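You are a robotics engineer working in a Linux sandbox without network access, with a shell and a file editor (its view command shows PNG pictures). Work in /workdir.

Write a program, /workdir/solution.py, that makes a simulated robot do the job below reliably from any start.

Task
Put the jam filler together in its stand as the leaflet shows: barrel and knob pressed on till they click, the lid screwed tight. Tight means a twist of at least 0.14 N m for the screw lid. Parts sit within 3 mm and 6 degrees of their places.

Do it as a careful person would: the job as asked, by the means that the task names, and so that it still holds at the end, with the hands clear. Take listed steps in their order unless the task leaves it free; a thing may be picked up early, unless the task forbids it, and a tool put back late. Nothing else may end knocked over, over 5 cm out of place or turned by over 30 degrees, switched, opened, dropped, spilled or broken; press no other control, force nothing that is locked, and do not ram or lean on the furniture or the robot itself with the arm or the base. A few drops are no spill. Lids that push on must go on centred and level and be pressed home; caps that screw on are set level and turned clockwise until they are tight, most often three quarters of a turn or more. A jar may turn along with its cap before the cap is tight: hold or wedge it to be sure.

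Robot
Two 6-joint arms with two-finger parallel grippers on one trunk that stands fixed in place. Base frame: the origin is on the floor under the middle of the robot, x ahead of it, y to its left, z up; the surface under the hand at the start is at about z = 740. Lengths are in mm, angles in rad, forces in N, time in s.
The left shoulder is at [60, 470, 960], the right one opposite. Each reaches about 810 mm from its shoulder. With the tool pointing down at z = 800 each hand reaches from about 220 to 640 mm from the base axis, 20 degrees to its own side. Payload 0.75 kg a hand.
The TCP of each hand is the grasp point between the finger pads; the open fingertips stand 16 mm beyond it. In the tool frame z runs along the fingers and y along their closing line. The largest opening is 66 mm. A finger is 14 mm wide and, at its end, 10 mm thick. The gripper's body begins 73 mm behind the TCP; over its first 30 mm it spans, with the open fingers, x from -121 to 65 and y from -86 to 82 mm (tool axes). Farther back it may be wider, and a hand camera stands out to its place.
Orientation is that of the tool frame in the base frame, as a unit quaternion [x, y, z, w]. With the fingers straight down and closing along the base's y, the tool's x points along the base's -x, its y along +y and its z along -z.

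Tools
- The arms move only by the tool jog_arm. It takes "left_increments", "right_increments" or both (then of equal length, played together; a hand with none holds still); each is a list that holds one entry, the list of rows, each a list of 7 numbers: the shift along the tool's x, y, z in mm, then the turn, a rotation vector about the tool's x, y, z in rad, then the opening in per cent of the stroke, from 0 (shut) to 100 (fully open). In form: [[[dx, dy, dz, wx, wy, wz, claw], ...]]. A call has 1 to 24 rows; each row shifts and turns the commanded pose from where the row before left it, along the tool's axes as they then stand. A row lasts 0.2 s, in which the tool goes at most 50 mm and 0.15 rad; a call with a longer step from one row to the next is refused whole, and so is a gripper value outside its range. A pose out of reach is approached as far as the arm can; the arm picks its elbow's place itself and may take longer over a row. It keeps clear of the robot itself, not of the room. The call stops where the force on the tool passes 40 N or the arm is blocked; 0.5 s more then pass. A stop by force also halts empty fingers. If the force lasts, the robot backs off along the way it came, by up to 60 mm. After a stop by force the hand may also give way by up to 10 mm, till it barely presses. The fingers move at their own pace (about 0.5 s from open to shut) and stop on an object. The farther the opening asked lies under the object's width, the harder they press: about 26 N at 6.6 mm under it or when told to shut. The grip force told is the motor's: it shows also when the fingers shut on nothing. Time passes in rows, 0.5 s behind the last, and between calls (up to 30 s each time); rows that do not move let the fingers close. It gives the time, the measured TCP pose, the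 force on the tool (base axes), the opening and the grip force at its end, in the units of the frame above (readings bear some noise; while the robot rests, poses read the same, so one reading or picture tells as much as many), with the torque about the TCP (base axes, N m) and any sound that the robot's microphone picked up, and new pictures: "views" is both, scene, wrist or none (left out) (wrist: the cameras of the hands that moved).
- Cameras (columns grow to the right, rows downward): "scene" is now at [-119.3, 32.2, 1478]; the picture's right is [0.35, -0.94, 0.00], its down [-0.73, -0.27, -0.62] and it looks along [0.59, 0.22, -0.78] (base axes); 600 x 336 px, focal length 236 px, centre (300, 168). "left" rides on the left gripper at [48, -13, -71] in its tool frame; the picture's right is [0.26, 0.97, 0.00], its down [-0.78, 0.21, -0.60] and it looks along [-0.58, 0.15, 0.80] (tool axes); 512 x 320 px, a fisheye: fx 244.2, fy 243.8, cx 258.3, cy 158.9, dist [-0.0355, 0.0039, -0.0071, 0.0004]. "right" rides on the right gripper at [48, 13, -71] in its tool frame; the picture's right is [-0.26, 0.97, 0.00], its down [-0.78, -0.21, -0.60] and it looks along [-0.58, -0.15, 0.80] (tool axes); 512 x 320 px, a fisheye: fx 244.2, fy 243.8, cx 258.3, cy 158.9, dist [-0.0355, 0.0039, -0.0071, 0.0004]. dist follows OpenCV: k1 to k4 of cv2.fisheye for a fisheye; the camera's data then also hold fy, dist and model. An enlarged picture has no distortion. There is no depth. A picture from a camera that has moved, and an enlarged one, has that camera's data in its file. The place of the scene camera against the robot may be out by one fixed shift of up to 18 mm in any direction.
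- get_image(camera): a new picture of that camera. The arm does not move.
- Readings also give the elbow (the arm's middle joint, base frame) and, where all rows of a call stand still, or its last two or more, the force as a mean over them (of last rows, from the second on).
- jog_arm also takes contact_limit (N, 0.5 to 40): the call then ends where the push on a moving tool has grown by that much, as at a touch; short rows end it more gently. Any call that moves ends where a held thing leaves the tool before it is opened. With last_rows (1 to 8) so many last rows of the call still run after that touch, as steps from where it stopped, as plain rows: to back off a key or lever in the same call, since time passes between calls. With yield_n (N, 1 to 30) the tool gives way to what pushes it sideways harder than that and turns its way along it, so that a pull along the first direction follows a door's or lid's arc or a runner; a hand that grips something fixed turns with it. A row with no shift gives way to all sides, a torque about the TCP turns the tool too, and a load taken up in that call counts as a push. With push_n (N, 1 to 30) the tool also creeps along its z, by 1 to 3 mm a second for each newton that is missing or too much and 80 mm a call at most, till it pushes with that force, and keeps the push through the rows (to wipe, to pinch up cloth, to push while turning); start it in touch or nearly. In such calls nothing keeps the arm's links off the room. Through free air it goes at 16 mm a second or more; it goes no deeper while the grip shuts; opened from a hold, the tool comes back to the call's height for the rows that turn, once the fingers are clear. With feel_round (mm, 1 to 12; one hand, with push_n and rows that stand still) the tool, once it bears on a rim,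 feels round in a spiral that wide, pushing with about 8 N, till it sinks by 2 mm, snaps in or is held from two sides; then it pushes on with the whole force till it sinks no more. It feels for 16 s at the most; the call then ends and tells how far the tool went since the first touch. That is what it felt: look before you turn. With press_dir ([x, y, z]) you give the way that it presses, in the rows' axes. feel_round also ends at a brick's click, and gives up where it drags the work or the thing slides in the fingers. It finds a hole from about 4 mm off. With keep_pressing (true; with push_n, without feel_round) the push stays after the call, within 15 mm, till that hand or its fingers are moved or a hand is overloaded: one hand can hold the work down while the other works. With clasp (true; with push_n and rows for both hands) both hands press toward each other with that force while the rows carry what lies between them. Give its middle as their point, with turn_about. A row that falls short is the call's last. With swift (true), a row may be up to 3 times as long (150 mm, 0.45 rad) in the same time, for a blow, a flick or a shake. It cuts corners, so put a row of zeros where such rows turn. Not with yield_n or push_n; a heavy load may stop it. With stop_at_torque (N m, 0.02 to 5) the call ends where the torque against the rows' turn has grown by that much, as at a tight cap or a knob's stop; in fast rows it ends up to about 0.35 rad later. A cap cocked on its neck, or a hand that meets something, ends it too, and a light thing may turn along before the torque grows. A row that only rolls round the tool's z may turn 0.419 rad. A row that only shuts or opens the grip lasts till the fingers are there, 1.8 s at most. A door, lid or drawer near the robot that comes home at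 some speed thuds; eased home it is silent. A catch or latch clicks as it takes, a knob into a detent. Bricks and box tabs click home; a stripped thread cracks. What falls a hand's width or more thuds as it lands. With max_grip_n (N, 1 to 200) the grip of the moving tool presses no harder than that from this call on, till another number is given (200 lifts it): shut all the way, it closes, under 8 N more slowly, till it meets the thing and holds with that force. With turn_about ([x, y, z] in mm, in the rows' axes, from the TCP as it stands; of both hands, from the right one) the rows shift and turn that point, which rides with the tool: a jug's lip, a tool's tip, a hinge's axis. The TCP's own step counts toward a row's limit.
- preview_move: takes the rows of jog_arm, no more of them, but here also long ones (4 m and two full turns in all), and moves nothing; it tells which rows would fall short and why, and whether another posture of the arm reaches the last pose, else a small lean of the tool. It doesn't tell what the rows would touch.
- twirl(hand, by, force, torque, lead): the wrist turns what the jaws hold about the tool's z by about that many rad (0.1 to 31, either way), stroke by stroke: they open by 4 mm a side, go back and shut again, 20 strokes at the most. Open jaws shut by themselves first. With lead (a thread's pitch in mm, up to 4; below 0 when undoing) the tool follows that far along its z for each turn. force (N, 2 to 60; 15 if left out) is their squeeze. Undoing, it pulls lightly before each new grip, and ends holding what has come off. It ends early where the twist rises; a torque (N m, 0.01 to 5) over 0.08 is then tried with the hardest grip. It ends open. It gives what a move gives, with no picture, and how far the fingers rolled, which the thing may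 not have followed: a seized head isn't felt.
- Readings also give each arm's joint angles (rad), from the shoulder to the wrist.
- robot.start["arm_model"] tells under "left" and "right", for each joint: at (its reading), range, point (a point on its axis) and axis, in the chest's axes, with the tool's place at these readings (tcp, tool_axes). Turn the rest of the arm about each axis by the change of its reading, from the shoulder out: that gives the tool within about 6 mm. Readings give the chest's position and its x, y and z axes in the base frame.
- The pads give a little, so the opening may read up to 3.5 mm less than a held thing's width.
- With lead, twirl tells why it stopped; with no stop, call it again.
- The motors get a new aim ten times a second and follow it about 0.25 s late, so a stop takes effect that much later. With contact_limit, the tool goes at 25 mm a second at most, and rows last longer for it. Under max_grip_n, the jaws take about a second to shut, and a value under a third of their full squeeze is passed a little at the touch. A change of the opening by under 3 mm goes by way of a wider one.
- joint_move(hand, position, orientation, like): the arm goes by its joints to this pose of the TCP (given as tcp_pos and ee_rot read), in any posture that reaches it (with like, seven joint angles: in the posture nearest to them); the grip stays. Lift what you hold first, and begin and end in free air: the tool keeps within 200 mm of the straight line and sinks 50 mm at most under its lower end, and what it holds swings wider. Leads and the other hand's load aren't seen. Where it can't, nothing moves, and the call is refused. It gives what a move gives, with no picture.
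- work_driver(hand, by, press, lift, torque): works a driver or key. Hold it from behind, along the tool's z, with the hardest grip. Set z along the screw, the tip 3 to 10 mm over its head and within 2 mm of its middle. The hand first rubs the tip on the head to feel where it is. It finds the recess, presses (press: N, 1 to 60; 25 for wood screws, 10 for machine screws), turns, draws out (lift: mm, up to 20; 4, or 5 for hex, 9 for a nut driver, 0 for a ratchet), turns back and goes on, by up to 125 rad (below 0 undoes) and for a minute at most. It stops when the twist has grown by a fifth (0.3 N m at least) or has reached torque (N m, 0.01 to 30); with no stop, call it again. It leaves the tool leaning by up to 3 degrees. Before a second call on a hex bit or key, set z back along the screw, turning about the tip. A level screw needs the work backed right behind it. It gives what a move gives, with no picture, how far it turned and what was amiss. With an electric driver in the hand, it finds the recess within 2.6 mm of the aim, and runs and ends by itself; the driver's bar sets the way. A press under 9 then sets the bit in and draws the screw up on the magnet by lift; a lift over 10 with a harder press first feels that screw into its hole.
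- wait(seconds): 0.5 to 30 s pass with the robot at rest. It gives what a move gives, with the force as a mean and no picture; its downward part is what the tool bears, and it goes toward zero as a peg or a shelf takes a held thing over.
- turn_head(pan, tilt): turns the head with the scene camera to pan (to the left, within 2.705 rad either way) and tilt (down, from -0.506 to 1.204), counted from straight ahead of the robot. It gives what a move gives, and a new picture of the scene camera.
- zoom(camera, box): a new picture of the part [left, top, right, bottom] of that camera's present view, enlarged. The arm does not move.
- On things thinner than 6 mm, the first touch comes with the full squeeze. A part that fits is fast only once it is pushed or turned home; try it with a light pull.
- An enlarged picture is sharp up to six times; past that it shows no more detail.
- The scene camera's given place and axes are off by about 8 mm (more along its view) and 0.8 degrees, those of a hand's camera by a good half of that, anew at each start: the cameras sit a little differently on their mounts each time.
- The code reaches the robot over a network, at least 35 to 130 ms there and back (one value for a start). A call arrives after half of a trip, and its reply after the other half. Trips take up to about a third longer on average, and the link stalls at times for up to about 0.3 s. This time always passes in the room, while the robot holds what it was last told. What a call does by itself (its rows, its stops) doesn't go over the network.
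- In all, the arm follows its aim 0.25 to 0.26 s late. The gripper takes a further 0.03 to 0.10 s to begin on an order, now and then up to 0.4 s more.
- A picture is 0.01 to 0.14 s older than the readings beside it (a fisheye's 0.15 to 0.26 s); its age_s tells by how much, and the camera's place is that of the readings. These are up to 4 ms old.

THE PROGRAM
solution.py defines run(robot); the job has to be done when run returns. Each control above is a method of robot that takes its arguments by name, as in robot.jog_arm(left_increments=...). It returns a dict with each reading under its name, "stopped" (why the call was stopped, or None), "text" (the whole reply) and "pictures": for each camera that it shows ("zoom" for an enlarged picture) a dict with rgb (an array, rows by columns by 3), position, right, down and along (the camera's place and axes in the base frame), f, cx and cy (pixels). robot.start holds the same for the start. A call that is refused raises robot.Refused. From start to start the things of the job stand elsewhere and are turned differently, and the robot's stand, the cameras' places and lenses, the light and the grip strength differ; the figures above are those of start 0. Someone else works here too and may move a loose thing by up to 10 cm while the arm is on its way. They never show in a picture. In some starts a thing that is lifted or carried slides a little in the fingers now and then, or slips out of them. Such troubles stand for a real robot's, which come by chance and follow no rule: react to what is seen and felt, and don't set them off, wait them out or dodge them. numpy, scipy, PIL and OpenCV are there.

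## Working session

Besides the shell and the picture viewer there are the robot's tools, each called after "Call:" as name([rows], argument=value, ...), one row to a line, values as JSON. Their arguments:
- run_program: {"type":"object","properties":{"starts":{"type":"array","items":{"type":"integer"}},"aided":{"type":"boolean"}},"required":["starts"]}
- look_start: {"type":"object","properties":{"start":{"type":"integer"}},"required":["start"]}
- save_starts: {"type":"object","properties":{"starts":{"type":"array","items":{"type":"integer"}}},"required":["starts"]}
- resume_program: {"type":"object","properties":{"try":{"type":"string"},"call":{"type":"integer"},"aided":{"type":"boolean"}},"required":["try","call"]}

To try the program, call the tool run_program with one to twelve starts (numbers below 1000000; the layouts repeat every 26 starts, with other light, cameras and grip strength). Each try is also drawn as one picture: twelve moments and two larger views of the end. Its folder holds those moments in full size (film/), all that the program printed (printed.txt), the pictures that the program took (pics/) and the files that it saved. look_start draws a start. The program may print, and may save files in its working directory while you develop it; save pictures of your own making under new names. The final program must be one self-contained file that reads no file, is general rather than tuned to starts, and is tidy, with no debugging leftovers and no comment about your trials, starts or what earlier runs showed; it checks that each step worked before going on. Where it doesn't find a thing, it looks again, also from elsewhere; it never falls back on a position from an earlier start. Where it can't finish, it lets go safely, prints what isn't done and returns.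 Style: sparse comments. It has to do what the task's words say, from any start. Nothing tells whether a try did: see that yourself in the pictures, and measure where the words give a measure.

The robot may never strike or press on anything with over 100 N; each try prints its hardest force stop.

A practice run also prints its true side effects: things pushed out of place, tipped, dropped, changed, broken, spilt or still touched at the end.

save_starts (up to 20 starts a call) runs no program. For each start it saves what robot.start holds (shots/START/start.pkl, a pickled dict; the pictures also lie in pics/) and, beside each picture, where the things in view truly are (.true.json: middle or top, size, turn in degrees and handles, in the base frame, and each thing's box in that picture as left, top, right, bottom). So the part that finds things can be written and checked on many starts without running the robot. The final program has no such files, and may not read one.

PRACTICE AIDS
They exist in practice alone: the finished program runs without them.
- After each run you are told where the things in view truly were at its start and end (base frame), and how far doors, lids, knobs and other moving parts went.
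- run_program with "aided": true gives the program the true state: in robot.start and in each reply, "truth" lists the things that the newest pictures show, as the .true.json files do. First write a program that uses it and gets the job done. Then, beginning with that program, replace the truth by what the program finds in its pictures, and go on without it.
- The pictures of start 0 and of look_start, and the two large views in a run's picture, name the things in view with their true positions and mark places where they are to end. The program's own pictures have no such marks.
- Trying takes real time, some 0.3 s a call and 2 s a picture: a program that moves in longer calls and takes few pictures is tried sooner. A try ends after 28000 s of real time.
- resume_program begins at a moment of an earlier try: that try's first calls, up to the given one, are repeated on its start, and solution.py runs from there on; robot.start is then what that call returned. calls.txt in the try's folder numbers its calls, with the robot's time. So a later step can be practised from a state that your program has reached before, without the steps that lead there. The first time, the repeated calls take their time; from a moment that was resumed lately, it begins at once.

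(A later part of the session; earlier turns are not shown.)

View /tmp/a.png

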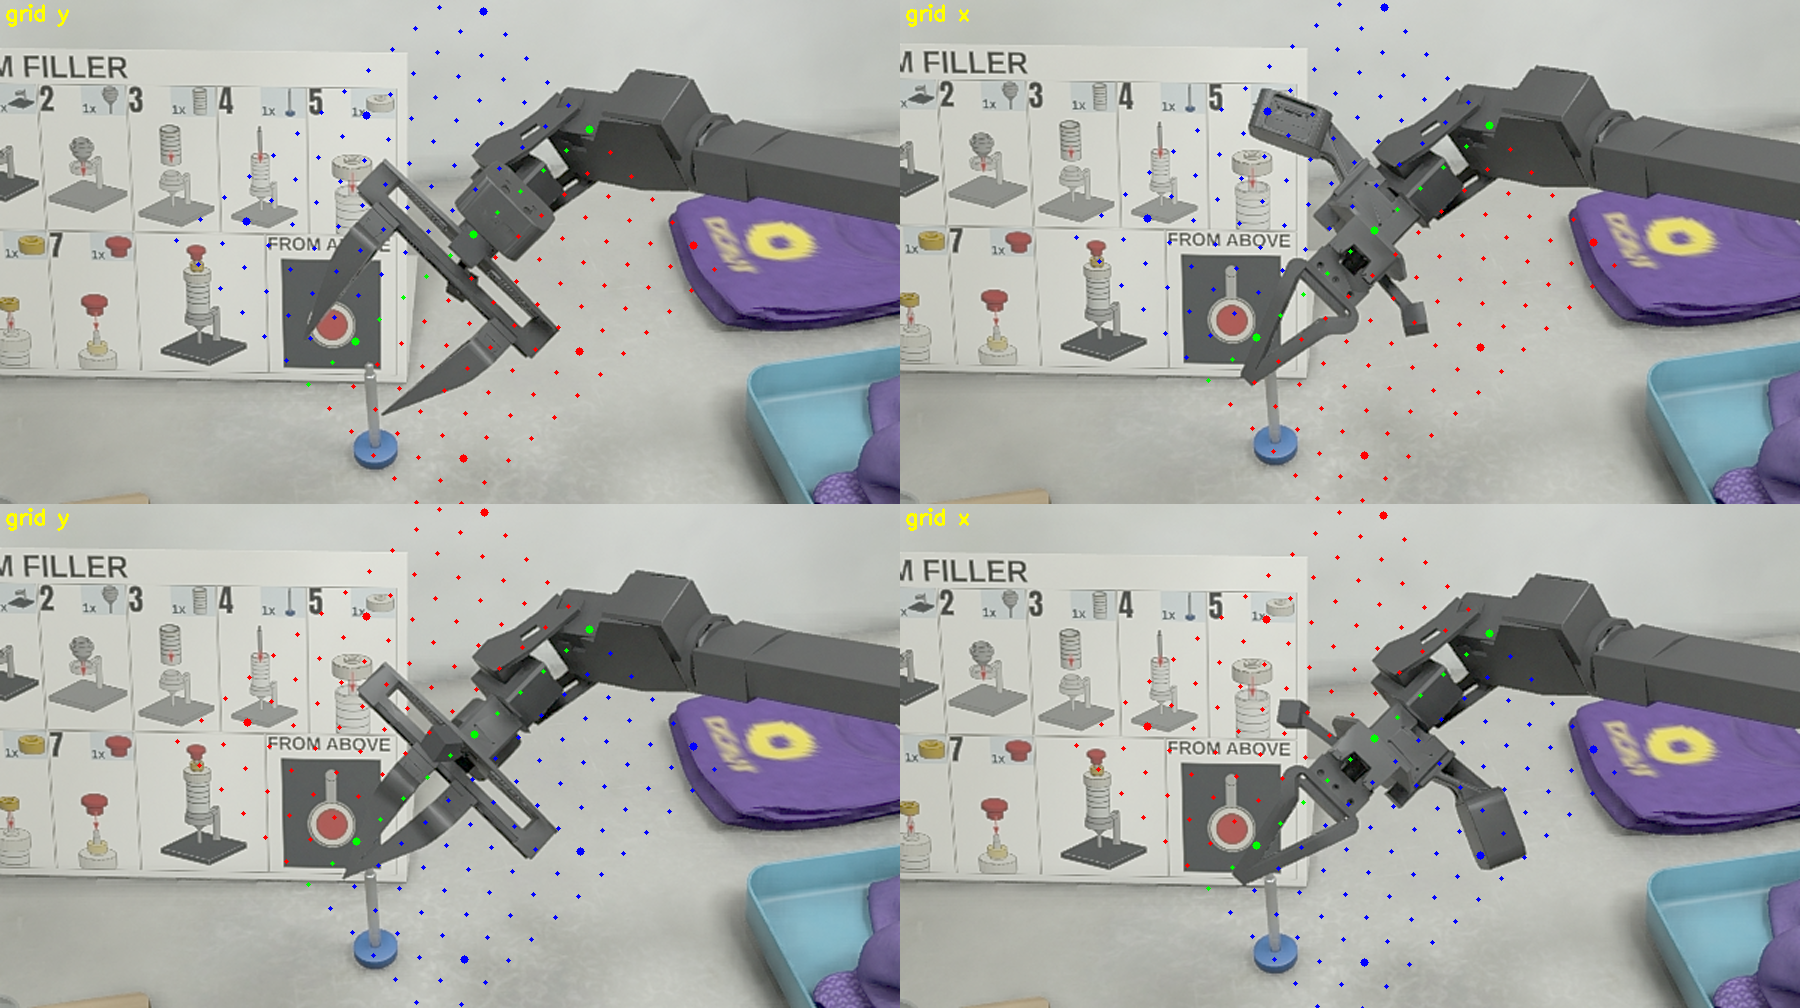

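View /tmp/b.png

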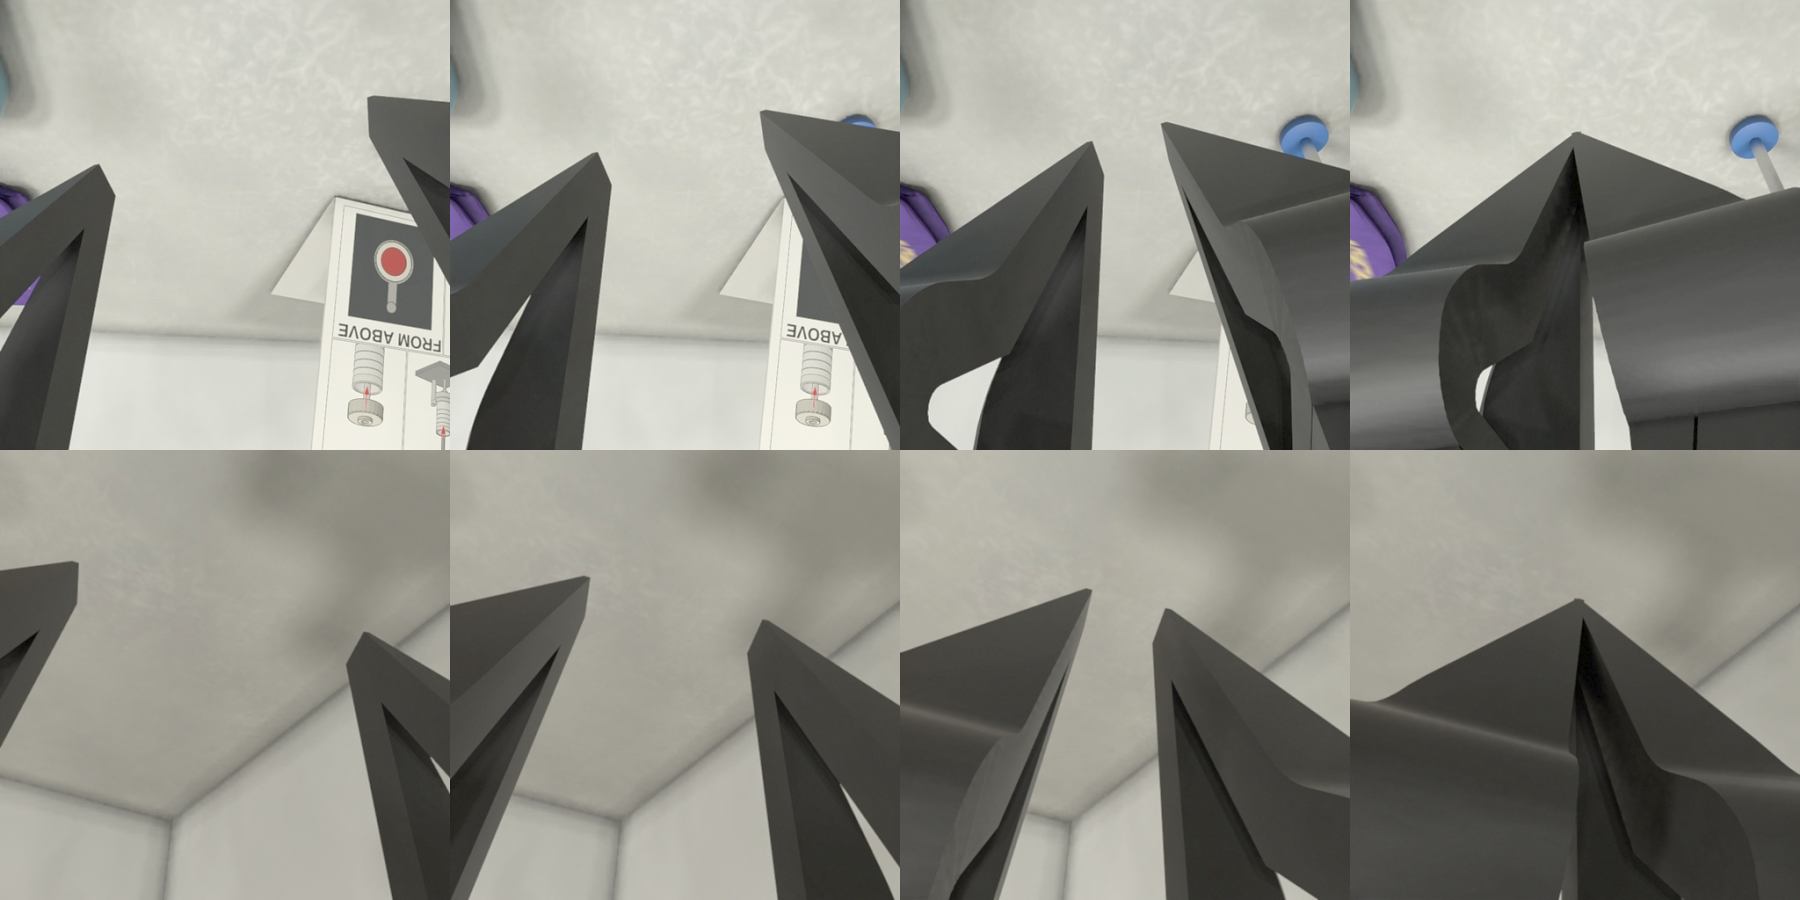

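```bash
cd /workdir; ls -la . src dev tools; wc -l src/* dev/*
```

```text
.:
total 48
drwxr-xr-x  9 agent agent 4096 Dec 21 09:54 .
drwxr-xr-x 22 root  root  4096 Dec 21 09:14 ..
drwxr-xr-x  2 agent agent 4096 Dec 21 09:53 dev
drwxr-xr-x  2 agent agent 4096 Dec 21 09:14 pics
drwxr-xr-x 16 agent agent 4096 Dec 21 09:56 runs
drwxr-xr-x 28 agent agent 4096 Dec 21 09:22 shots
-rw-r--r--  1 agent agent 5062 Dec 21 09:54 solution.py
drwxr-xr-x  2 agent agent 4096 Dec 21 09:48 src
drwxr-xr-x  3 agent agent 4096 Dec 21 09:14 start0
drwxr-xr-x  2 agent agent 4096 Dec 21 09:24 tools

dev:
total 36
drwxr-xr-x 2 agent agent 4096 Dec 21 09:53 .
drwxr-xr-x 9 agent agent 4096 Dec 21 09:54 ..
-rw-r--r-- 1 agent agent 3855 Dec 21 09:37 base0.py
-rw-r--r-- 1 agent agent 4468 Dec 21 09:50 calib.py
-rw-r--r-- 1 agent agent 1406 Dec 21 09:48 lib.py
-rw-r--r-- 1 agent agent 1150 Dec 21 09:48 t1.py
-rw-r--r-- 1 agent agent  668 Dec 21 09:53 t2.py
-rw-r--r-- 1 agent agent 1154 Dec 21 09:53 t3.py

src:
total 36
drwxr-xr-x 2 agent agent 4096 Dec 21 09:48 .
drwxr-xr-x 9 agent agent 4096 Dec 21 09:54 ..
-rw-r--r-- 1 agent agent 1715 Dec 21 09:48 10_geometry.py
-rw-r--r-- 1 agent agent 5744 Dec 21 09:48 20_shapes.py
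-rw-r--r-- 1 agent agent 1396 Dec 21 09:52 25_models.py
-rw-r--r-- 1 agent agent 8516 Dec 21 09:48 30_view.py

tools:
total 12
drwxr-xr-x 2 agent agent 4096 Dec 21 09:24 .
drwxr-xr-x 9 agent agent 4096 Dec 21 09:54 ..
-rw-r--r-- 1 agent agent  412 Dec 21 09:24 sheet.py
   75 src/10_geometry.py
  116 src/20_shapes.py
   18 src/25_models.py
  157 src/30_view.py
   77 dev/base0.py
   56 dev/calib.py
   23 dev/lib.py
   19 dev/t1.py
   15 dev/t2.py
   22 dev/t3.py
  578 total
```

```bash
cd /workdir; cat src/10_geometry.py src/20_shapes.py src/25_models.py src/30_view.py
```

```text
"""Assembles the jam filler: nozzle, barrel, piston, lid, collar and knob, in the leaflet's order.

The head camera maps the counter. Each grasp and each fit is then steered by the hand's own
camera, which matches the known shapes against the edges in enlarged pictures.
Lengths are in mm, angles in rad; a pose is a 4x4 matrix.
"""
import cv2
import numpy as np
from scipy.spatial.transform import Rotation

TABLE = 740.0
X, Y, Z = np.eye(3)
deg = np.radians


# ---------------------------------------------------------------- geometry

def unit(v):
    return v / (np.linalg.norm(v, axis=-1, keepdims=True) + 1e-12)


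def norm(v):
    return float(np.linalg.norm(v))


def angle(a, b):
    return float(np.arccos(np.clip(unit(a) @ unit(b), -1, 1)))


def bearing(a):
    return np.array([np.cos(a), np.sin(a), 0.0])


def rot(v):
    return cv2.Rodrigues(np.asarray(v, float))[0]


def rotvec(R):
    return Rotation.from_matrix(R[:3, :3]).as_rotvec()


def swing(a, b):
    """The shortest turn that takes direction a to direction b."""
    axis = np.cross(a, b)
    if norm(axis) < 1e-9:
        axis = np.cross(a, X if abs(a[0]) < 0.9 else Y)
    return rot(unit(axis) * angle(a, b))


def pose(p=(0, 0, 0), R=np.eye(3)):
    T = np.eye(4)
    T[:3, :3], T[:3, 3] = R, p
    return T


def inv(T):
    return pose(-T[:3, :3].T @ T[:3, 3], T[:3, :3].T)


def apply(T, points):
    return np.asarray(points, float) @ T[:3, :3].T + T[:3, 3]


def shifted(T, d):
    return pose(T[:3, 3] + d, T[:3, :3])


def turned(T, R, about):
    return pose(about + R @ (T[:3, 3] - about), R @ T[:3, :3])


def blend(A, B, s):
    return pose(A[:3, 3] + s * (B[:3, 3] - A[:3, 3]), A[:3, :3] @ rot(s * rotvec(inv(A) @ B)))


# ---------------------------------------------------------------- shapes

class Shape:
    def hides(self, points, eye):
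        """Which of the points this shape hides from the eye (both in its own frame)."""
        rays = unit(eye - points)
        middle = ((self.centre - points) * rays).sum(1)
        miss = np.linalg.norm(points + middle[:, None] * rays - self.centre, axis=1)
        near = np.flatnonzero((miss < self.reach) & (middle > -self.reach))
        steps = middle[near, None] + np.arange(-self.reach, self.reach, max(0.7, self.reach / 60))
        probes = points[near, None] + steps[..., None] * rays[near, None]
        hidden = np.zeros(len(points), bool)
        hidden[near] = (self.holds(probes) & (steps > 0.8)).any(1)
        return hidden


class Lathe(Shape):
    """A body of revolution about z. Profile rows: radius, height, whether the corner shows."""

    def __init__(self, profile, bands=(), lines=()):
        self.profile = np.array(profile, float)
        self.bands, self.lines = bands, lines
        r, z = self.profile[:, 0], self.profile[:, 1]
        self.radius, self.height = r.max(), z.max()
        self.centre = Z * (z.min() + z.max()) / 2
        self.reach = np.hypot(r, z - self.centre[2]).max()
        side = np.roll(self.profile[:, :2], -1, 0) - self.profile[:, :2]
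        self.normals = unit(side[:, ::-1] * [1, -1])
        section = np.zeros((int(self.height * 8) + 4, int(self.radius * 8) + 4), np.uint8)
        cv2.fillPoly(section, [np.round(self.profile[:, :2] * 8 + [0, 1]).astype(np.int32)], 1)
        self.section = cv2.erode(section, np.ones((5, 5), np.uint8)) > 0

    def holds(self, p):
        rows = np.clip(p[..., 2] * 8 + 1.5, 0, self.section.shape[0] - 1).astype(int)
        columns = np.minimum(np.hypot(p[..., 0], p[..., 1]) * 8 + 0.5, self.section.shape[1] - 1).astype(int)
        return self.section[rows, columns]

    def edges(self, eye, step):
        """Points, tangents and 'is a painted line' of what shows as an edge from the eye."""
        out = []
        far, towards = np.hypot(eye[0], eye[1]) + 1e-9, np.arctan2(eye[1], eye[0])

        def circle(r, z):
            a = towards + np.linspace(0, 2 * np.pi, max(8, int(2 * np.pi * r / step)), endpoint=False)
            radial = np.c_[np.cos(a), np.sin(a), 0 * a]
            return radial * r + Z * z, np.c_[-radial[:, 1], radial[:, 0], 0 * a], radial

        for i, (r, z, shows) in enumerate(self.profile):
            if r > 0:
                p, t, radial = circle(r, z)
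                before, after = ((unit(eye - p) * (radial * n[0] + Z * n[1])).sum(1)
                                 for n in self.normals[[i - 1, i]])
                keep = (before * after < 0) | ((shows > 0) & (before > 0) & (after > 0))
                out.append((p[keep], t[keep], 0))
            r1, z1 = self.profile[(i + 1) % len(self.profile), :2]
            nr, nz = self.normals[i]
            if nr > 0.1 and abs(c := (r * nr + (z - eye[2]) * nz) / (nr * far)) < 1:
                count = max(1, round(np.hypot(r1 - r, z1 - z) / step))
                s = (np.arange(count)[:, None] + 0.5) / count
                for radial in (bearing(towards + np.arccos(c)), bearing(towards - np.arccos(c))):
                    a, b = radial * r + Z * z, radial * r1 + Z * z1
                    out.append((a + s * (b - a), np.tile(unit(b - a), (count, 1)), 0))
        for kind, circles in enumerate((self.bands, self.lines)):
            for r, z in circles:
                p, t, radial = circle(r, z)
                keep = (unit(eye - p) * radial).sum(1) > 0.1
                out.append((p[keep], t[keep], kind))
        return (np.vstack([o[0] for o in out]), np.vstack([o[1] for o in out]),
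                np.concatenate([np.full(len(o[0]), bool(o[2])) for o in out]))


class Slab(Shape):
    """A box with rounded edges; it shows by its contour."""

    def __init__(self, size, fillet, corner=0.0):
        self.half, self.fillet, self.corner = np.array(size) / 2, fillet, corner
        self.centre, self.reach = np.zeros(3), norm(self.half)

    def holds(self, p):
        return np.linalg.norm(np.maximum(abs(p) - self.half + self.fillet, 0), axis=-1) < self.fillet - 0.3

    def edges(self, eye, step):
        points, tangents = [], []
        core = self.half - self.fillet
        for i in range(3):
            span = core[i] - self.corner
            s = np.arange(-span + step / 2, span, step)[:, None]
            for signs in ((1, 1), (1, -1), (-1, 1), (-1, -1)):
                outward = np.insert(signs, i, 0)
                along = np.eye(3)[i]
                n = unit(np.cross(along, eye - core * outward))
                n *= np.sign(n @ outward)
                if (n * outward).min() >= 0:
                    points.append(core * outward + n * self.fillet + s * along)
                    tangents.append(np.tile(along, (len(s), 1)))
        points = np.vstack(points)
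        return points, np.vstack(tangents), np.zeros(len(points), bool)


class Group(Shape):
    """Shapes fixed to each other, as (shape, pose) pairs."""

    def __init__(self, members, centre):
        self.members, self.centre = members, np.array(centre, float)
        self.reach = max(norm(apply(T, s.centre) - self.centre) + s.reach for s, T in members)

    def hides(self, points, eye):
        return np.any([s.hides(apply(inv(T), points), apply(inv(T), eye)) for s, T in self.members], 0)

    def edges(self, eye, step):
        found = [(s.edges(apply(inv(T), eye), step), T) for s, T in self.members]
        return (np.vstack([apply(T, e[0]) for e, T in found]),
                np.vstack([e[1] @ T[:3, :3].T for e, T in found]),
                np.concatenate([e[2] for e, _ in found]))


NOZZLE = Lathe([(0, 0, 0), (2.5, 0, 0), (3.5, 1, 0), (3.5, 29.6, 0), (21, 49.8, 1), (21, 62, 0), (26, 62, 1),
                (26, 72, 1), (19.7, 72, 0), (19.7, 80, 1), (17.6, 82, 0), (17.1, 82, 1), (17.1, 56, 0), (0, 56, 0)])
BARREL = Lathe([(20, 1.5, 0), (21.5, 0, 0), (23, 0, 1), (23, 80, 1), (21, 80, 0), (20, 79, 1)],
               bands=[(23, 67.9)], lines=[(23.1, 22.3 + 12 * i) for i in range(4)])
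PISTON = Lathe([(0, 0, 0), (17.5, 0, 1), (19.4, 2, 0), (19.4, 13.7, 1), (4.9, 13.7, 0), (4.9, 101.5, 0),
                (4, 102.4, 0), (3.4, 102.4, 0), (3.4, 111, 0), (2.3, 113, 0), (0, 113, 0)])
LID = Lathe([(23.5, 0, 1), (27, 0, 1), (27, 17, 1), (11, 17, 0), (11, 22, 1), (5.6, 22, 1), (5.6, 14, 1),
             (23.5, 14, 0)])
COLLAR = Lathe([(5.6, 1.2, 1), (6.9, 0, 1), (14, 0, 1), (14, 12, 1), (6.9, 12, 1), (5.6, 10.8, 1)])
KNOB = Lathe([(3.7, 0, 1), (12, 0, 1), (12, 14.2, 0), (18.5, 14.2, 0), (19, 14.7, 0), (19, 20.1, 0), (18.1, 22.2, 0),
              (15.9, 23, 0), (0, 23, 0), (0, 12, 0), (3.7, 12, 0)])
RING = Lathe([(22, 0, 1), (29, 0, 1), (29, 14, 1), (22.8, 14, 1), (22, 13, 0)])
POST = Lathe([(0, 0, 0), (7, 0, 0), (7, 72, 0), (6, 73, 1), (0, 73, 0)])
STAND = Group([(RING, pose((0, 0, 71))), (POST, pose((0, 60.2, 12))),
               (Slab((120, 135, 10.4), 3), pose((0, 12.3, 7.2))), (Slab((11.8, 30, 10.6), 1.5), pose((0, 42, 77.7)))],
              (0, 10, 42))


# ---------------------------------------------------------------- pictures

class View:
    """An undistorted picture with the pose of its camera."""

    def __init__(self, picture, camera=None):
        self.rgb = picture["rgb"].astype(np.float32)
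        self.f, self.middle = picture["f"], np.array([picture["cx"], picture["cy"]]) - 0.5
        self.camera = camera_pose(picture) if camera is None else camera
        self.eye = self.camera[:3, 3]
        self.size = np.array(self.rgb.shape[1::-1])
        self.log = np.log(self.rgb + 25)
        self.cache = {}

    def project(self, points):
        local = (points - self.eye) @ self.camera[:3, :3]
        return self.middle + self.f * local[..., :2] / np.maximum(local[..., 2:], 1)

    def ray(self, pixel):
        return unit(self.camera[:3, :3] @ np.append((pixel - self.middle) / self.f, 1))

    def scale(self, point):
        return self.f / max((point - self.eye) @ self.camera[:3, 2], 20)

    def sample(self, image, pixels):
        pixels = pixels.astype(np.float32)
        return cv2.remap(image, pixels[..., 0], pixels[..., 1], cv2.INTER_LINEAR)

    def slopes(self, blur):
        """Colour gradient as a tensor (xx, xy, yy), and the curvature of the green channel likewise."""
        if blur not in self.cache:
            smooth = cv2.GaussianBlur(self.log, (0, 0), blur)
            gx, gy = (cv2.Sobel(smooth, cv2.CV_32F, i, 1 - i, scale=blur / 8) for i in (1, 0))
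            green = smooth[..., 1]
            self.cache[blur] = (
                cv2.merge([(gx * gx).mean(2), (gx * gy).mean(2), (gy * gy).mean(2)]),
                cv2.merge([cv2.Sobel(green, cv2.CV_32F, 2 - i, i, scale=blur ** 2 / 4) for i in range(3)]))
        return self.cache[blur]

    def field(self, shrink):
        """Edge directions as doubled angles on a picture shrunk by that factor."""
        if ("field", shrink) not in self.cache:
            xx, xy, yy = cv2.split(self.slopes(1.0 if shrink < 4 else 1.5)[0])
            field = cv2.merge([xx - yy, 2 * xy]) / (xx + yy + FAINT ** 2)[..., None]
            field = cv2.GaussianBlur(field, (0, 0), 0.55 * shrink)
            field = cv2.resize(field, None, fx=1 / shrink, fy=1 / shrink, interpolation=cv2.INTER_LINEAR)
            self.cache["field", shrink] = cv2.split(field)
        return self.cache["field", shrink]

    def outline(self, shape, T, step, others=(), margin=0):
        """The shape's visible edge points, with their pixels and normals in the picture."""
        eye = apply(inv(T), self.eye)
        points, tangents, lines = shape.edges(eye, step)
        keep = ~shape.hides(points, eye)
        points, tangents, lines = apply(T, points[keep]), tangents[keep] @ T[:3, :3].T, lines[keep]
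        pixels = self.project(points)
        keep = ((pixels > 2 - margin) & (pixels < self.size - 3 + margin)).all(1)
        for other, at in others:
            keep &= ~other.hides(apply(inv(at), points), apply(inv(at), self.eye))
        normals = unit(self.project(points + 0.2 * tangents) - pixels)[:, ::-1] * [1, -1]
        return points[keep], pixels[keep], normals[keep], lines[keep]

    def sweep(self, shape, T, radius, shrink, others=()):
        """How well the outline matches at each shift of up to radius pixels; and the shifts."""
        step = max(2.0 * shrink / self.scale(apply(T, shape.centre)), shape.reach / 14)
        _, pixels, normals, _ = self.outline(shape, T, step, others, radius)
        r = int(radius / shrink)
        score = np.zeros((2 * r + 1, 2 * r + 1), np.float32)
        if len(pixels) > 8:
            cells = np.round((pixels + 0.5) / shrink - 0.5).astype(int)
            low, size = cells.min(0) - r, np.ptp(cells, axis=0) + 2 * r + 1
            shift = np.float32([[1, 0, -low[0]], [0, 1, -low[1]]])
            nx, ny = normals.T
            for image, weights in zip(self.field(shrink), (nx * nx - ny * ny, 2 * nx * ny)):
                patch = cv2.warpAffine(image, shift, tuple(map(int, size)), flags=cv2.INTER_NEAREST)
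                kernel = np.zeros(size[::-1] - 2 * r, np.float32)
                np.add.at(kernel, tuple((cells - low - r).T[::-1]), weights / len(cells))
                score += cv2.matchTemplate(patch, kernel, cv2.TM_CCORR)
        return score, np.arange(-r, r + 1) * shrink

    def nearest_edges(self, pixels, normals, lines, spread, blur):
        """For each outline point: the offset of the likeliest edge along its normal, and a weight."""
        span = int(2.5 * spread) + 2
        offsets = np.arange(-span, span + 1.0)
        probes = pixels[:, None] + offsets[None, :, None] * normals[:, None]
        nx, ny = normals.T
        across = np.c_[nx * nx, 2 * nx * ny, ny * ny][:, None]
        tensor, curvature = (self.sample(image, probes) for image in self.slopes(blur))
        power = (tensor * across).sum(2)
        strength = np.sqrt(np.maximum(power - 4 * (tensor[..., 0] + tensor[..., 2] - power), 0))
        strength[lines] = np.maximum((curvature * across).sum(2)[lines], 0)
        left, here, right = strength[:, :-2], strength[:, 1:-1], strength[:, 2:]
        peak = (here > left) & (here >= right)
        where = offsets[1:-1] + np.where(peak, 0.5 * (right - left) / (2 * here - left - right + 1e-9 + ~peak), 0)
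        weight = peak * here ** 2 / (here ** 2 + FAINT ** 2) * np.exp(-0.5 * (where / spread) ** 2)
        best = (weight * here ** 0.3).argmax(1)
        rows = np.arange(len(best))
        return where[rows, best], weight[rows, best]

    def fit(self, shape, T, others=(), spread=1.5, slack=(20.0, 0.1), prior=None):
        """Draws the outline onto the edges. Gives the pose and the share of the outline that was met.

        spread is the first search width (mm); slack is how far place and turn may be off the prior.
        """
        prior = T if prior is None else prior
        scale = self.scale(apply(T, shape.centre))
        blur = 1.0 if scale < 4.5 else 1.5
        final = 0.9 * blur
        stiffness = 1 / np.concatenate([np.broadcast_to(s, 3) for s in slack]) ** 2
        quality = 0.0
        for width in np.r_[np.geomspace(max(spread * scale, final), final, 8), final, final]:
            points, pixels, normals, lines = self.outline(shape, T, max(1.3, shape.reach / 35), others)
            if len(points) < 12:
                return T, 0.0
            offset, weight = self.nearest_edges(pixels, normals, lines, width, blur)
            quality = weight.mean()
            centre = apply(T, shape.centre)
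            pull = np.stack([((self.project(points + 0.1 * e) - pixels) * normals).sum(1) / 0.1 for e in np.eye(3)], 1)
            J = np.c_[pull, np.cross(points - centre, pull)]
            W = weight / (1.5 * width) ** 2
            off = np.r_[apply(prior, shape.centre) - centre, rotvec(prior @ inv(T))]
            move = np.linalg.solve(J.T @ (J * W[:, None]) + np.diag(stiffness), J.T @ (W * offset) + stiffness * off)
            T = shifted(turned(T, rot(move[3:]), centre), move[:3])
        return T, quality

    def find(self, shape, T, radius, others=(), depths=(0,), tries=3, **options):
        """Searches round a guessed pose, by up to radius mm across the view, then fits."""
        centre = apply(T, shape.centre)
        scale, distance = self.scale(centre), norm(centre - self.eye)
        shrink = max(2, round(scale * 1.0))
        peaks = []
        for depth in depths:
            at = shifted(T, unit(centre - self.eye) * depth)
            score, shifts = self.sweep(shape, at, radius * scale, shrink, others)
            for value, shift in summits(score, shifts, tries):
                ray = self.ray(self.project(centre) + shift)
                forward = self.camera[:3, 2]
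                length = (distance + depth) * (unit(centre - self.eye) @ forward) / (ray @ forward)
                peaks.append((value, shifted(T, self.eye + ray * length - centre)))
        peaks.sort(key=lambda peak: -peak[0])
        return max((self.fit(shape, at, others, prior=T, **options) for _, at in peaks[:tries]), key=lambda r: r[1])


def camera_pose(picture):
    R = np.array([picture["right"], picture["down"], picture["along"]]).T
    return pose(picture["position"], Rotation.from_matrix(R).as_matrix())


def summits(score, shifts, count):
    rows, columns = np.nonzero(score >= cv2.dilate(score, np.ones((5, 5), np.uint8)))
    order = np.argsort(-score[rows, columns])[:count]
    return [(score[rows[i], columns[i]], shifts[[columns[i], rows[i]]]) for i in order]


FAINT = 0.012
```

```bash
cd /workdir; cat dev/lib.py dev/base0.py; cat /tmp/sum.py
```

```text
import glob,pickle,json,sys,time
from PIL import Image
for _f in sorted(glob.glob('/workdir/src/*.py')): exec(compile(open(_f).read(),_f,'exec'))
np.set_printoptions(precision=2,suppress=True,linewidth=170)
def loadpic(f):
    p={k:(np.array(v) if isinstance(v,list) else v) for k,v in json.load(open(f.replace('.png','.json'))).items()}
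    p['rgb']=np.array(Image.open(f).convert('RGB')); return p
def draw(v,items,k=1,text=None,others=(),flip=False):
    im=cv2.resize(v.rgb.astype(np.uint8),None,fx=k,fy=k,interpolation=cv2.INTER_CUBIC)
    for s,T in items:
        P,px,n,l=v.outline(s,T,max(1.3,s.reach/35),others)
        if len(P)==0: continue
        o,w=v.nearest_edges(px,n,l,1.2,1.0)
        for p,ww in zip(px,w): cv2.circle(im,tuple(np.round(((p+0.5)*k-0.5)*16).astype(int)),14,(0,255,0) if ww>0.3 else (255,0,255),-1,cv2.LINE_AA,4)
    if flip: im=np.ascontiguousarray(im[::-1,::-1])
    if text: cv2.putText(im,text,(3,14),0,0.5,(255,255,0),1,cv2.LINE_AA)
    return im
def sheet(ims,nc,out='/tmp/a.png',size=None):
    if size: ims=[cv2.resize(i,(size,int(size*i.shape[0]/i.shape[1])),interpolation=cv2.INTER_AREA) for i in ims]
    h=max(i.shape[0] for i in ims); w=max(i.shape[1] for i in ims); nr=(len(ims)+nc-1)//nc
    W=np.zeros((h*nr,w*nc,3),np.uint8)
    for k,i in enumerate(ims): W[h*(k//nc):h*(k//nc)+i.shape[0],w*(k%nc):w*(k%nc)+i.shape[1]]=i
    Image.fromarray(W).save(out)
import numpy as np, pickle, os, time
from scipy.spatial.transform import Rotation as Rot
import cv2
np.set_printoptions(precision=2, suppress=True, linewidth=160)

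def proj(p, X):
    d = np.atleast_2d(X)-p['position']
    x,y,z = d@p['right'], d@p['down'], d@p['along']
    if p.get('model')=='fisheye':
        r=np.hypot(x,y)+1e-9; t=np.arctan2(r,z); k=p['dist']
        td=t*(1+k[0]*t**2+k[1]*t**4+k[2]*t**6+k[3]*t**8)
        return np.c_[p['cx']+p['f']*td*x/r, p['cy']+p['fy']*td*y/r]
    return np.c_[p['cx']+p['f']*x/z, p['cy']+p['f']*y/z]

def toolR(head, pitch, roll=0):
    return (Rot.from_euler('z',head)*Rot.from_euler('y',-pitch)*Rot.from_quat([0,1,0,0])*Rot.from_euler('z',roll)).as_matrix()

class Arm:
    def __init__(s, robot, side):
        s.robot, s.side = robot, side
        s.take(robot.start); s.cp, s.cR = s.p.copy(), s.R.copy(); s.claw=100
    def take(s, r):
        s.r=r
        s.p=np.array(r[s.side+'_tcp_pos'],float); s.R=Rot.from_quat(r[s.side+'_ee_rot']).as_matrix()
        s.F=np.array(r[s.side+'_contact_force']); s.T=np.array(r[s.side+'_wrist_torque']); s.open=r[s.side+'_opening']
        s.q=np.array(r[s.side+'_joint angles'])
    def jm(s,p,R,**k):
        r=s.robot.joint_move(hand=s.side, position=list(map(float,p)), orientation=Rot.from_matrix(R).as_quat().tolist(),**k)
        s.take(r); s.cp,s.cR=np.array(p,float),R.copy(); return r
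    def rows(s,rows,**k):
        r=s.robot.jog_arm(**{s.side+'_increments':[[list(map(float,x)) for x in rows]]},**k)
        s.take(r); return r
    def to(s,p,R=None,step=25,hold=0,claw=None,**k):
        R=s.cR if R is None else R
        if claw is not None: s.claw=claw
        w=Rot.from_matrix(s.cR.T@R).as_rotvec(); d=np.array(p)-s.cp
        n=int(max(1,np.ceil(np.linalg.norm(d)/step),np.ceil(np.linalg.norm(w)/0.12)))
        rows=[]; Rc=s.cR
        for i in range(n):
            rows.append([*(Rc.T@d/n),*(w/n),s.claw]); Rc=Rc@Rot.from_rotvec(w/n).as_matrix()
        rows+=[[0]*6+[s.claw]]*hold
        for i in range(0,len(rows),24): r=s.rows(rows[i:i+24],**k)
        s.cp,s.cR=np.array(p,float),R.copy()
        return r
    def err(s):
        return s.p-s.cp, np.degrees(Rot.from_matrix(s.R@s.cR.T).as_rotvec())

LOG=open('log.txt','a')
def log(*a):
    print(*a,file=LOG,flush=True)
def camof(arm):
    sg=1 if arm.side=='left' else -1
    c=np.array([48,-13*sg,-71.]); A=np.array([[0.26*sg,0.97,0],[-0.78,0.21*sg,-0.6],[-0.58,0.15*sg,0.8]])
    return dict(position=arm.p+arm.R@c,right=arm.R@A[0],down=arm.R@A[1],along=arm.R@A[2],f=244.2,fy=243.8,cx=258.3,cy=158.9,dist=[-0.0355,0.0039,-0.0071,0.0004],model='fisheye')
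def snap(robot,arm,X,rad):
    c=camof(arm); u,v=proj(c,X)[0]; h=244*rad/np.linalg.norm(X-c['position'])
    z=robot.zoom(camera=arm.side,box=[int(max(0,u-h)),int(max(0,v-h)),int(min(512,u+h)),int(min(320,v+h))])
    return z

UP=np.hypot(300,60); UPA=np.arctan2(60,300); FORE=300.; HAND=199.7
def rz(a): c,s=np.cos(a),np.sin(a); return np.array([[c,-s,0],[s,c,0],[0,0,1]])
def ry(a): c,s=np.cos(a),np.sin(a); return np.array([[c,0,s],[0,1,0],[-s,0,c]])
def sh(side): return np.array([60,470 if side=='left' else -470,960.])
def fk(side,q):
    H=rz(q[0]); E=sh(side)+H@ry(q[1]+UPA)@[0,0,UP]; Rf=H@ry(q[1]+q[2]); W=E+Rf[:,2]*FORE
    R=Rf@rz(q[3])@ry(q[4])@rz(q[5]); return W+R[:,2]*HAND,R
def ik(side,p,R):
    W=p-R[:,2]*HAND-sh(side); h=np.arctan2(W[1],W[0]); r=np.hypot(W[0],W[1]); d=np.hypot(r,W[2])
    c=(d*d-UP*UP-FORE*FORE)/(2*UP*FORE)
    if abs(c)>1: return None
    e=np.arccos(c); a=np.arctan2(r,W[2])-np.arctan2(FORE*np.sin(e),UP+FORE*np.cos(e))
    q2=a-UPA; q3=e+UPA; M=(rz(h)@ry(q2+q3)).T@R
    return np.array([h,q2,q3,np.arctan2(M[1,2],M[0,2]),np.arccos(np.clip(M[2,2],-1,1)),np.arctan2(M[2,1],-M[2,0])])
def qread(arm):
    q=arm.q[[0,1,3,4,5,6]].copy()
    if arm.side=='left': q[[0,3,5]]*=-1
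    return q
import json,glob
for s in range(26):
    th={}
    for c in ['scene','left','right']:
        for t in json.load(open(f'shots/{s}/pics/000_{c}.true.json'))['things']:
            th[t['name']]=t
    print('---',s)
    for n in sorted(th):
        t=th[n]; print('  %-16s'%n,t['centre'],t['size'],'yaw',t['yaw'],'tilt',t['tilt'],t['foot_top_z'],{k:v for k,v in t.items() if k not in('name','centre','size','yaw','tilt','foot_top_z','box')})
```

```bash
cd /workdir; python3 - <<'E'
import json
for s in range(26):
    th={}
    for c in ['scene','left','right']:
        for t in json.load(open(f'shots/{s}/pics/000_{c}.true.json'))['things']:
            th[t['name']]=t
    o=f'{s:2d} '
    for n,k in [('filler stand','S'),('long nozzle','N'),('barrel','B'),('piston','P'),('screw lid','L'),('stop collar','C'),('knob','K'),('drying board','D')]:
        if n in th:
            t=th[n]; o+=f"{k}({t['centre'][0]:.0f},{t['centre'][1]:.0f}"+(f",y{t['yaw']:.0f}" if k in 'SD' else '')+(f",t{t['tilt']:.0f}" if t['tilt']>3 else '')+") "
    print(o)
E
ls runs runs/009_start0 runs/009_start0/pics
```

```text
 0 S(434,-158,y-121) N(534,315) B(338,176,t90) P(477,-25) L(389,319) C(600,58,t26) K(353,69) D(501,160,y-93) 
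 1 S(498,-99,y-91) N(531,422) B(418,155) P(409,314) L(309,190) C(374,451) K(554,76) D(440,250,y-90) 
 2 S(344,18,y-162) N(561,303) B(558,28) P(317,232) L(306,156) C(556,-51) K(526,195) D(440,250,y-90) 
 3 S(369,-191,y169) N(314,339) B(505,20) P(395,273) L(350,118) C(453,434,t40) K(520,108) D(440,300,y-90) 
 4 S(491,-142,y-17) N(658,75) B(408,130) P(346,312,t109) L(524,47,t11) C(557,357) K(436,45) D(540,200,y-90) 
 5 S(522,-222,y-113) N(496,152) B(436,385) P(593,177) L(312,216) C(538,2) K(375,129) D(440,200,y-90) 
 6 S(418,-115,y-152) N(310,131) B(471,239) P(519,110) L(449,343,t14) C(445,150) K(335,42) D(440,200,y-90) 
 7 S(382,-123,y-71) N(490,231) B(603,155,t90) P(342,41) L(299,156) C(466,399) K(525,78) D(440,200,y-90) 
 8 S(514,-247,y127) N(502,180) B(302,210) P(610,27,t83) L(420,322) C(339,79,t33) K(349,-121) D(440,150,y-90) 
 9 S(487,-129,y-100) N(565,253) B(308,235) P(583,140) L(300,122) C(408,82) K(383,25) D(440,200,y-90) 
10 S(495,-201,y97) N(312,196) B(310,90) P(496,-22) L(473,182) C(474,347) K(569,187) D(440,150,y-90) 
11 S(396,-151,y-18) N(562,194) B(584,71) P(297,81) L(295,161) C(513,-232) K(509,-21) D(440,150,y-90) 
12 S(510,-247,y-15) N(513,299) B(607,83,t90) P(406,60) L(425,327) C(479,-34) K(367,209) D(448,138,y-91) 
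13 S(373,-199,y-17) N(562,334) B(470,78) P(338,-3) L(306,141) C(567,157) K(558,52) D(440,250,y-90) 
14 S(530,-211,y-3) N(424,126) B(428,208) P(352,222) L(466,330) C(564,79) K(497,35) D(490,150,y-90) 
15 S(382,7,y179) N(354,206) B(461,222) P(545,-75) L(306,296) C(582,339) K(374,376) D(440,250,y-90) 
16 S(513,-146,y47) N(502,215) B(580,198) P(353,273) L(357,166) C(419,87) K(527,21) D(490,200,y-90) 
17 S(490,-160,y143) N(352,302) B(631,250) P(358,167) L(503,328) C(459,155) K(423,319) D(490,200,y-90) 
18 S(494,-193,y78) N(566,238) B(369,387) P(530,146) L(615,341) C(428,54) K(320,140,t61) D(440,200,y-90) 
19 S(412,-145,y26) N(568,229) B(307,1) P(423,387) L(344,376) C(489,121) K(549,-16) D(457,180,y-89) 
20 S(407,-249,y-5) N(529,151) B(301,309) P(449,196) L(316,141) C(532,267) K(477,-55) D(451,136,y-88) 
21 S(508,-204,y120) N(539,76) B(537,384) P(555,-51) L(397,40) C(299,113) K(601,225) D(440,150,y-90) 
22 S(551,-173,y12) N(379,118) B(629,373,t90) P(462,433,t99) L(352,312) C(563,114) K(499,17) D(490,200,y-90) 
23 S(375,-180,y-81) N(554,-24) B(465,119) P(597,175) L(389,312) C(293,330) K(476,197) D(440,200,y-90) 
24 S(431,-155,y130) N(390,315) B(434,205) P(312,93) L(389,107) C(488,362) K(494,-2) D(440,200,y-90) 
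25 S(527,-148,y103) N(564,134) B(530,334) P(356,315) L(377,169,t12) C(464,254) K(488,52) D(490,150,y-90) 
runs:
002_start1
004_start2
005_start2
006_start2
007_start2
008_start2
008_start5
009_start0
009_start22
009_start4
009_start8
010_start15
010_start28
011_start15

runs/009_start0:
calls.txt
film
film.png
head.pkl
log.txt
pics
printed.txt
solution.py

runs/009_start0/pics:
000_left.json
000_left.png
000_right.json
000_right.png
000_scene.json
000_scene.png
003_scene.json
003_scene.png
004_zoom.json
004_zoom.png
005_zoom.json
005_zoom.png
006_zoom.json
006_zoom.png
007_zoom.json
007_zoom.png
```

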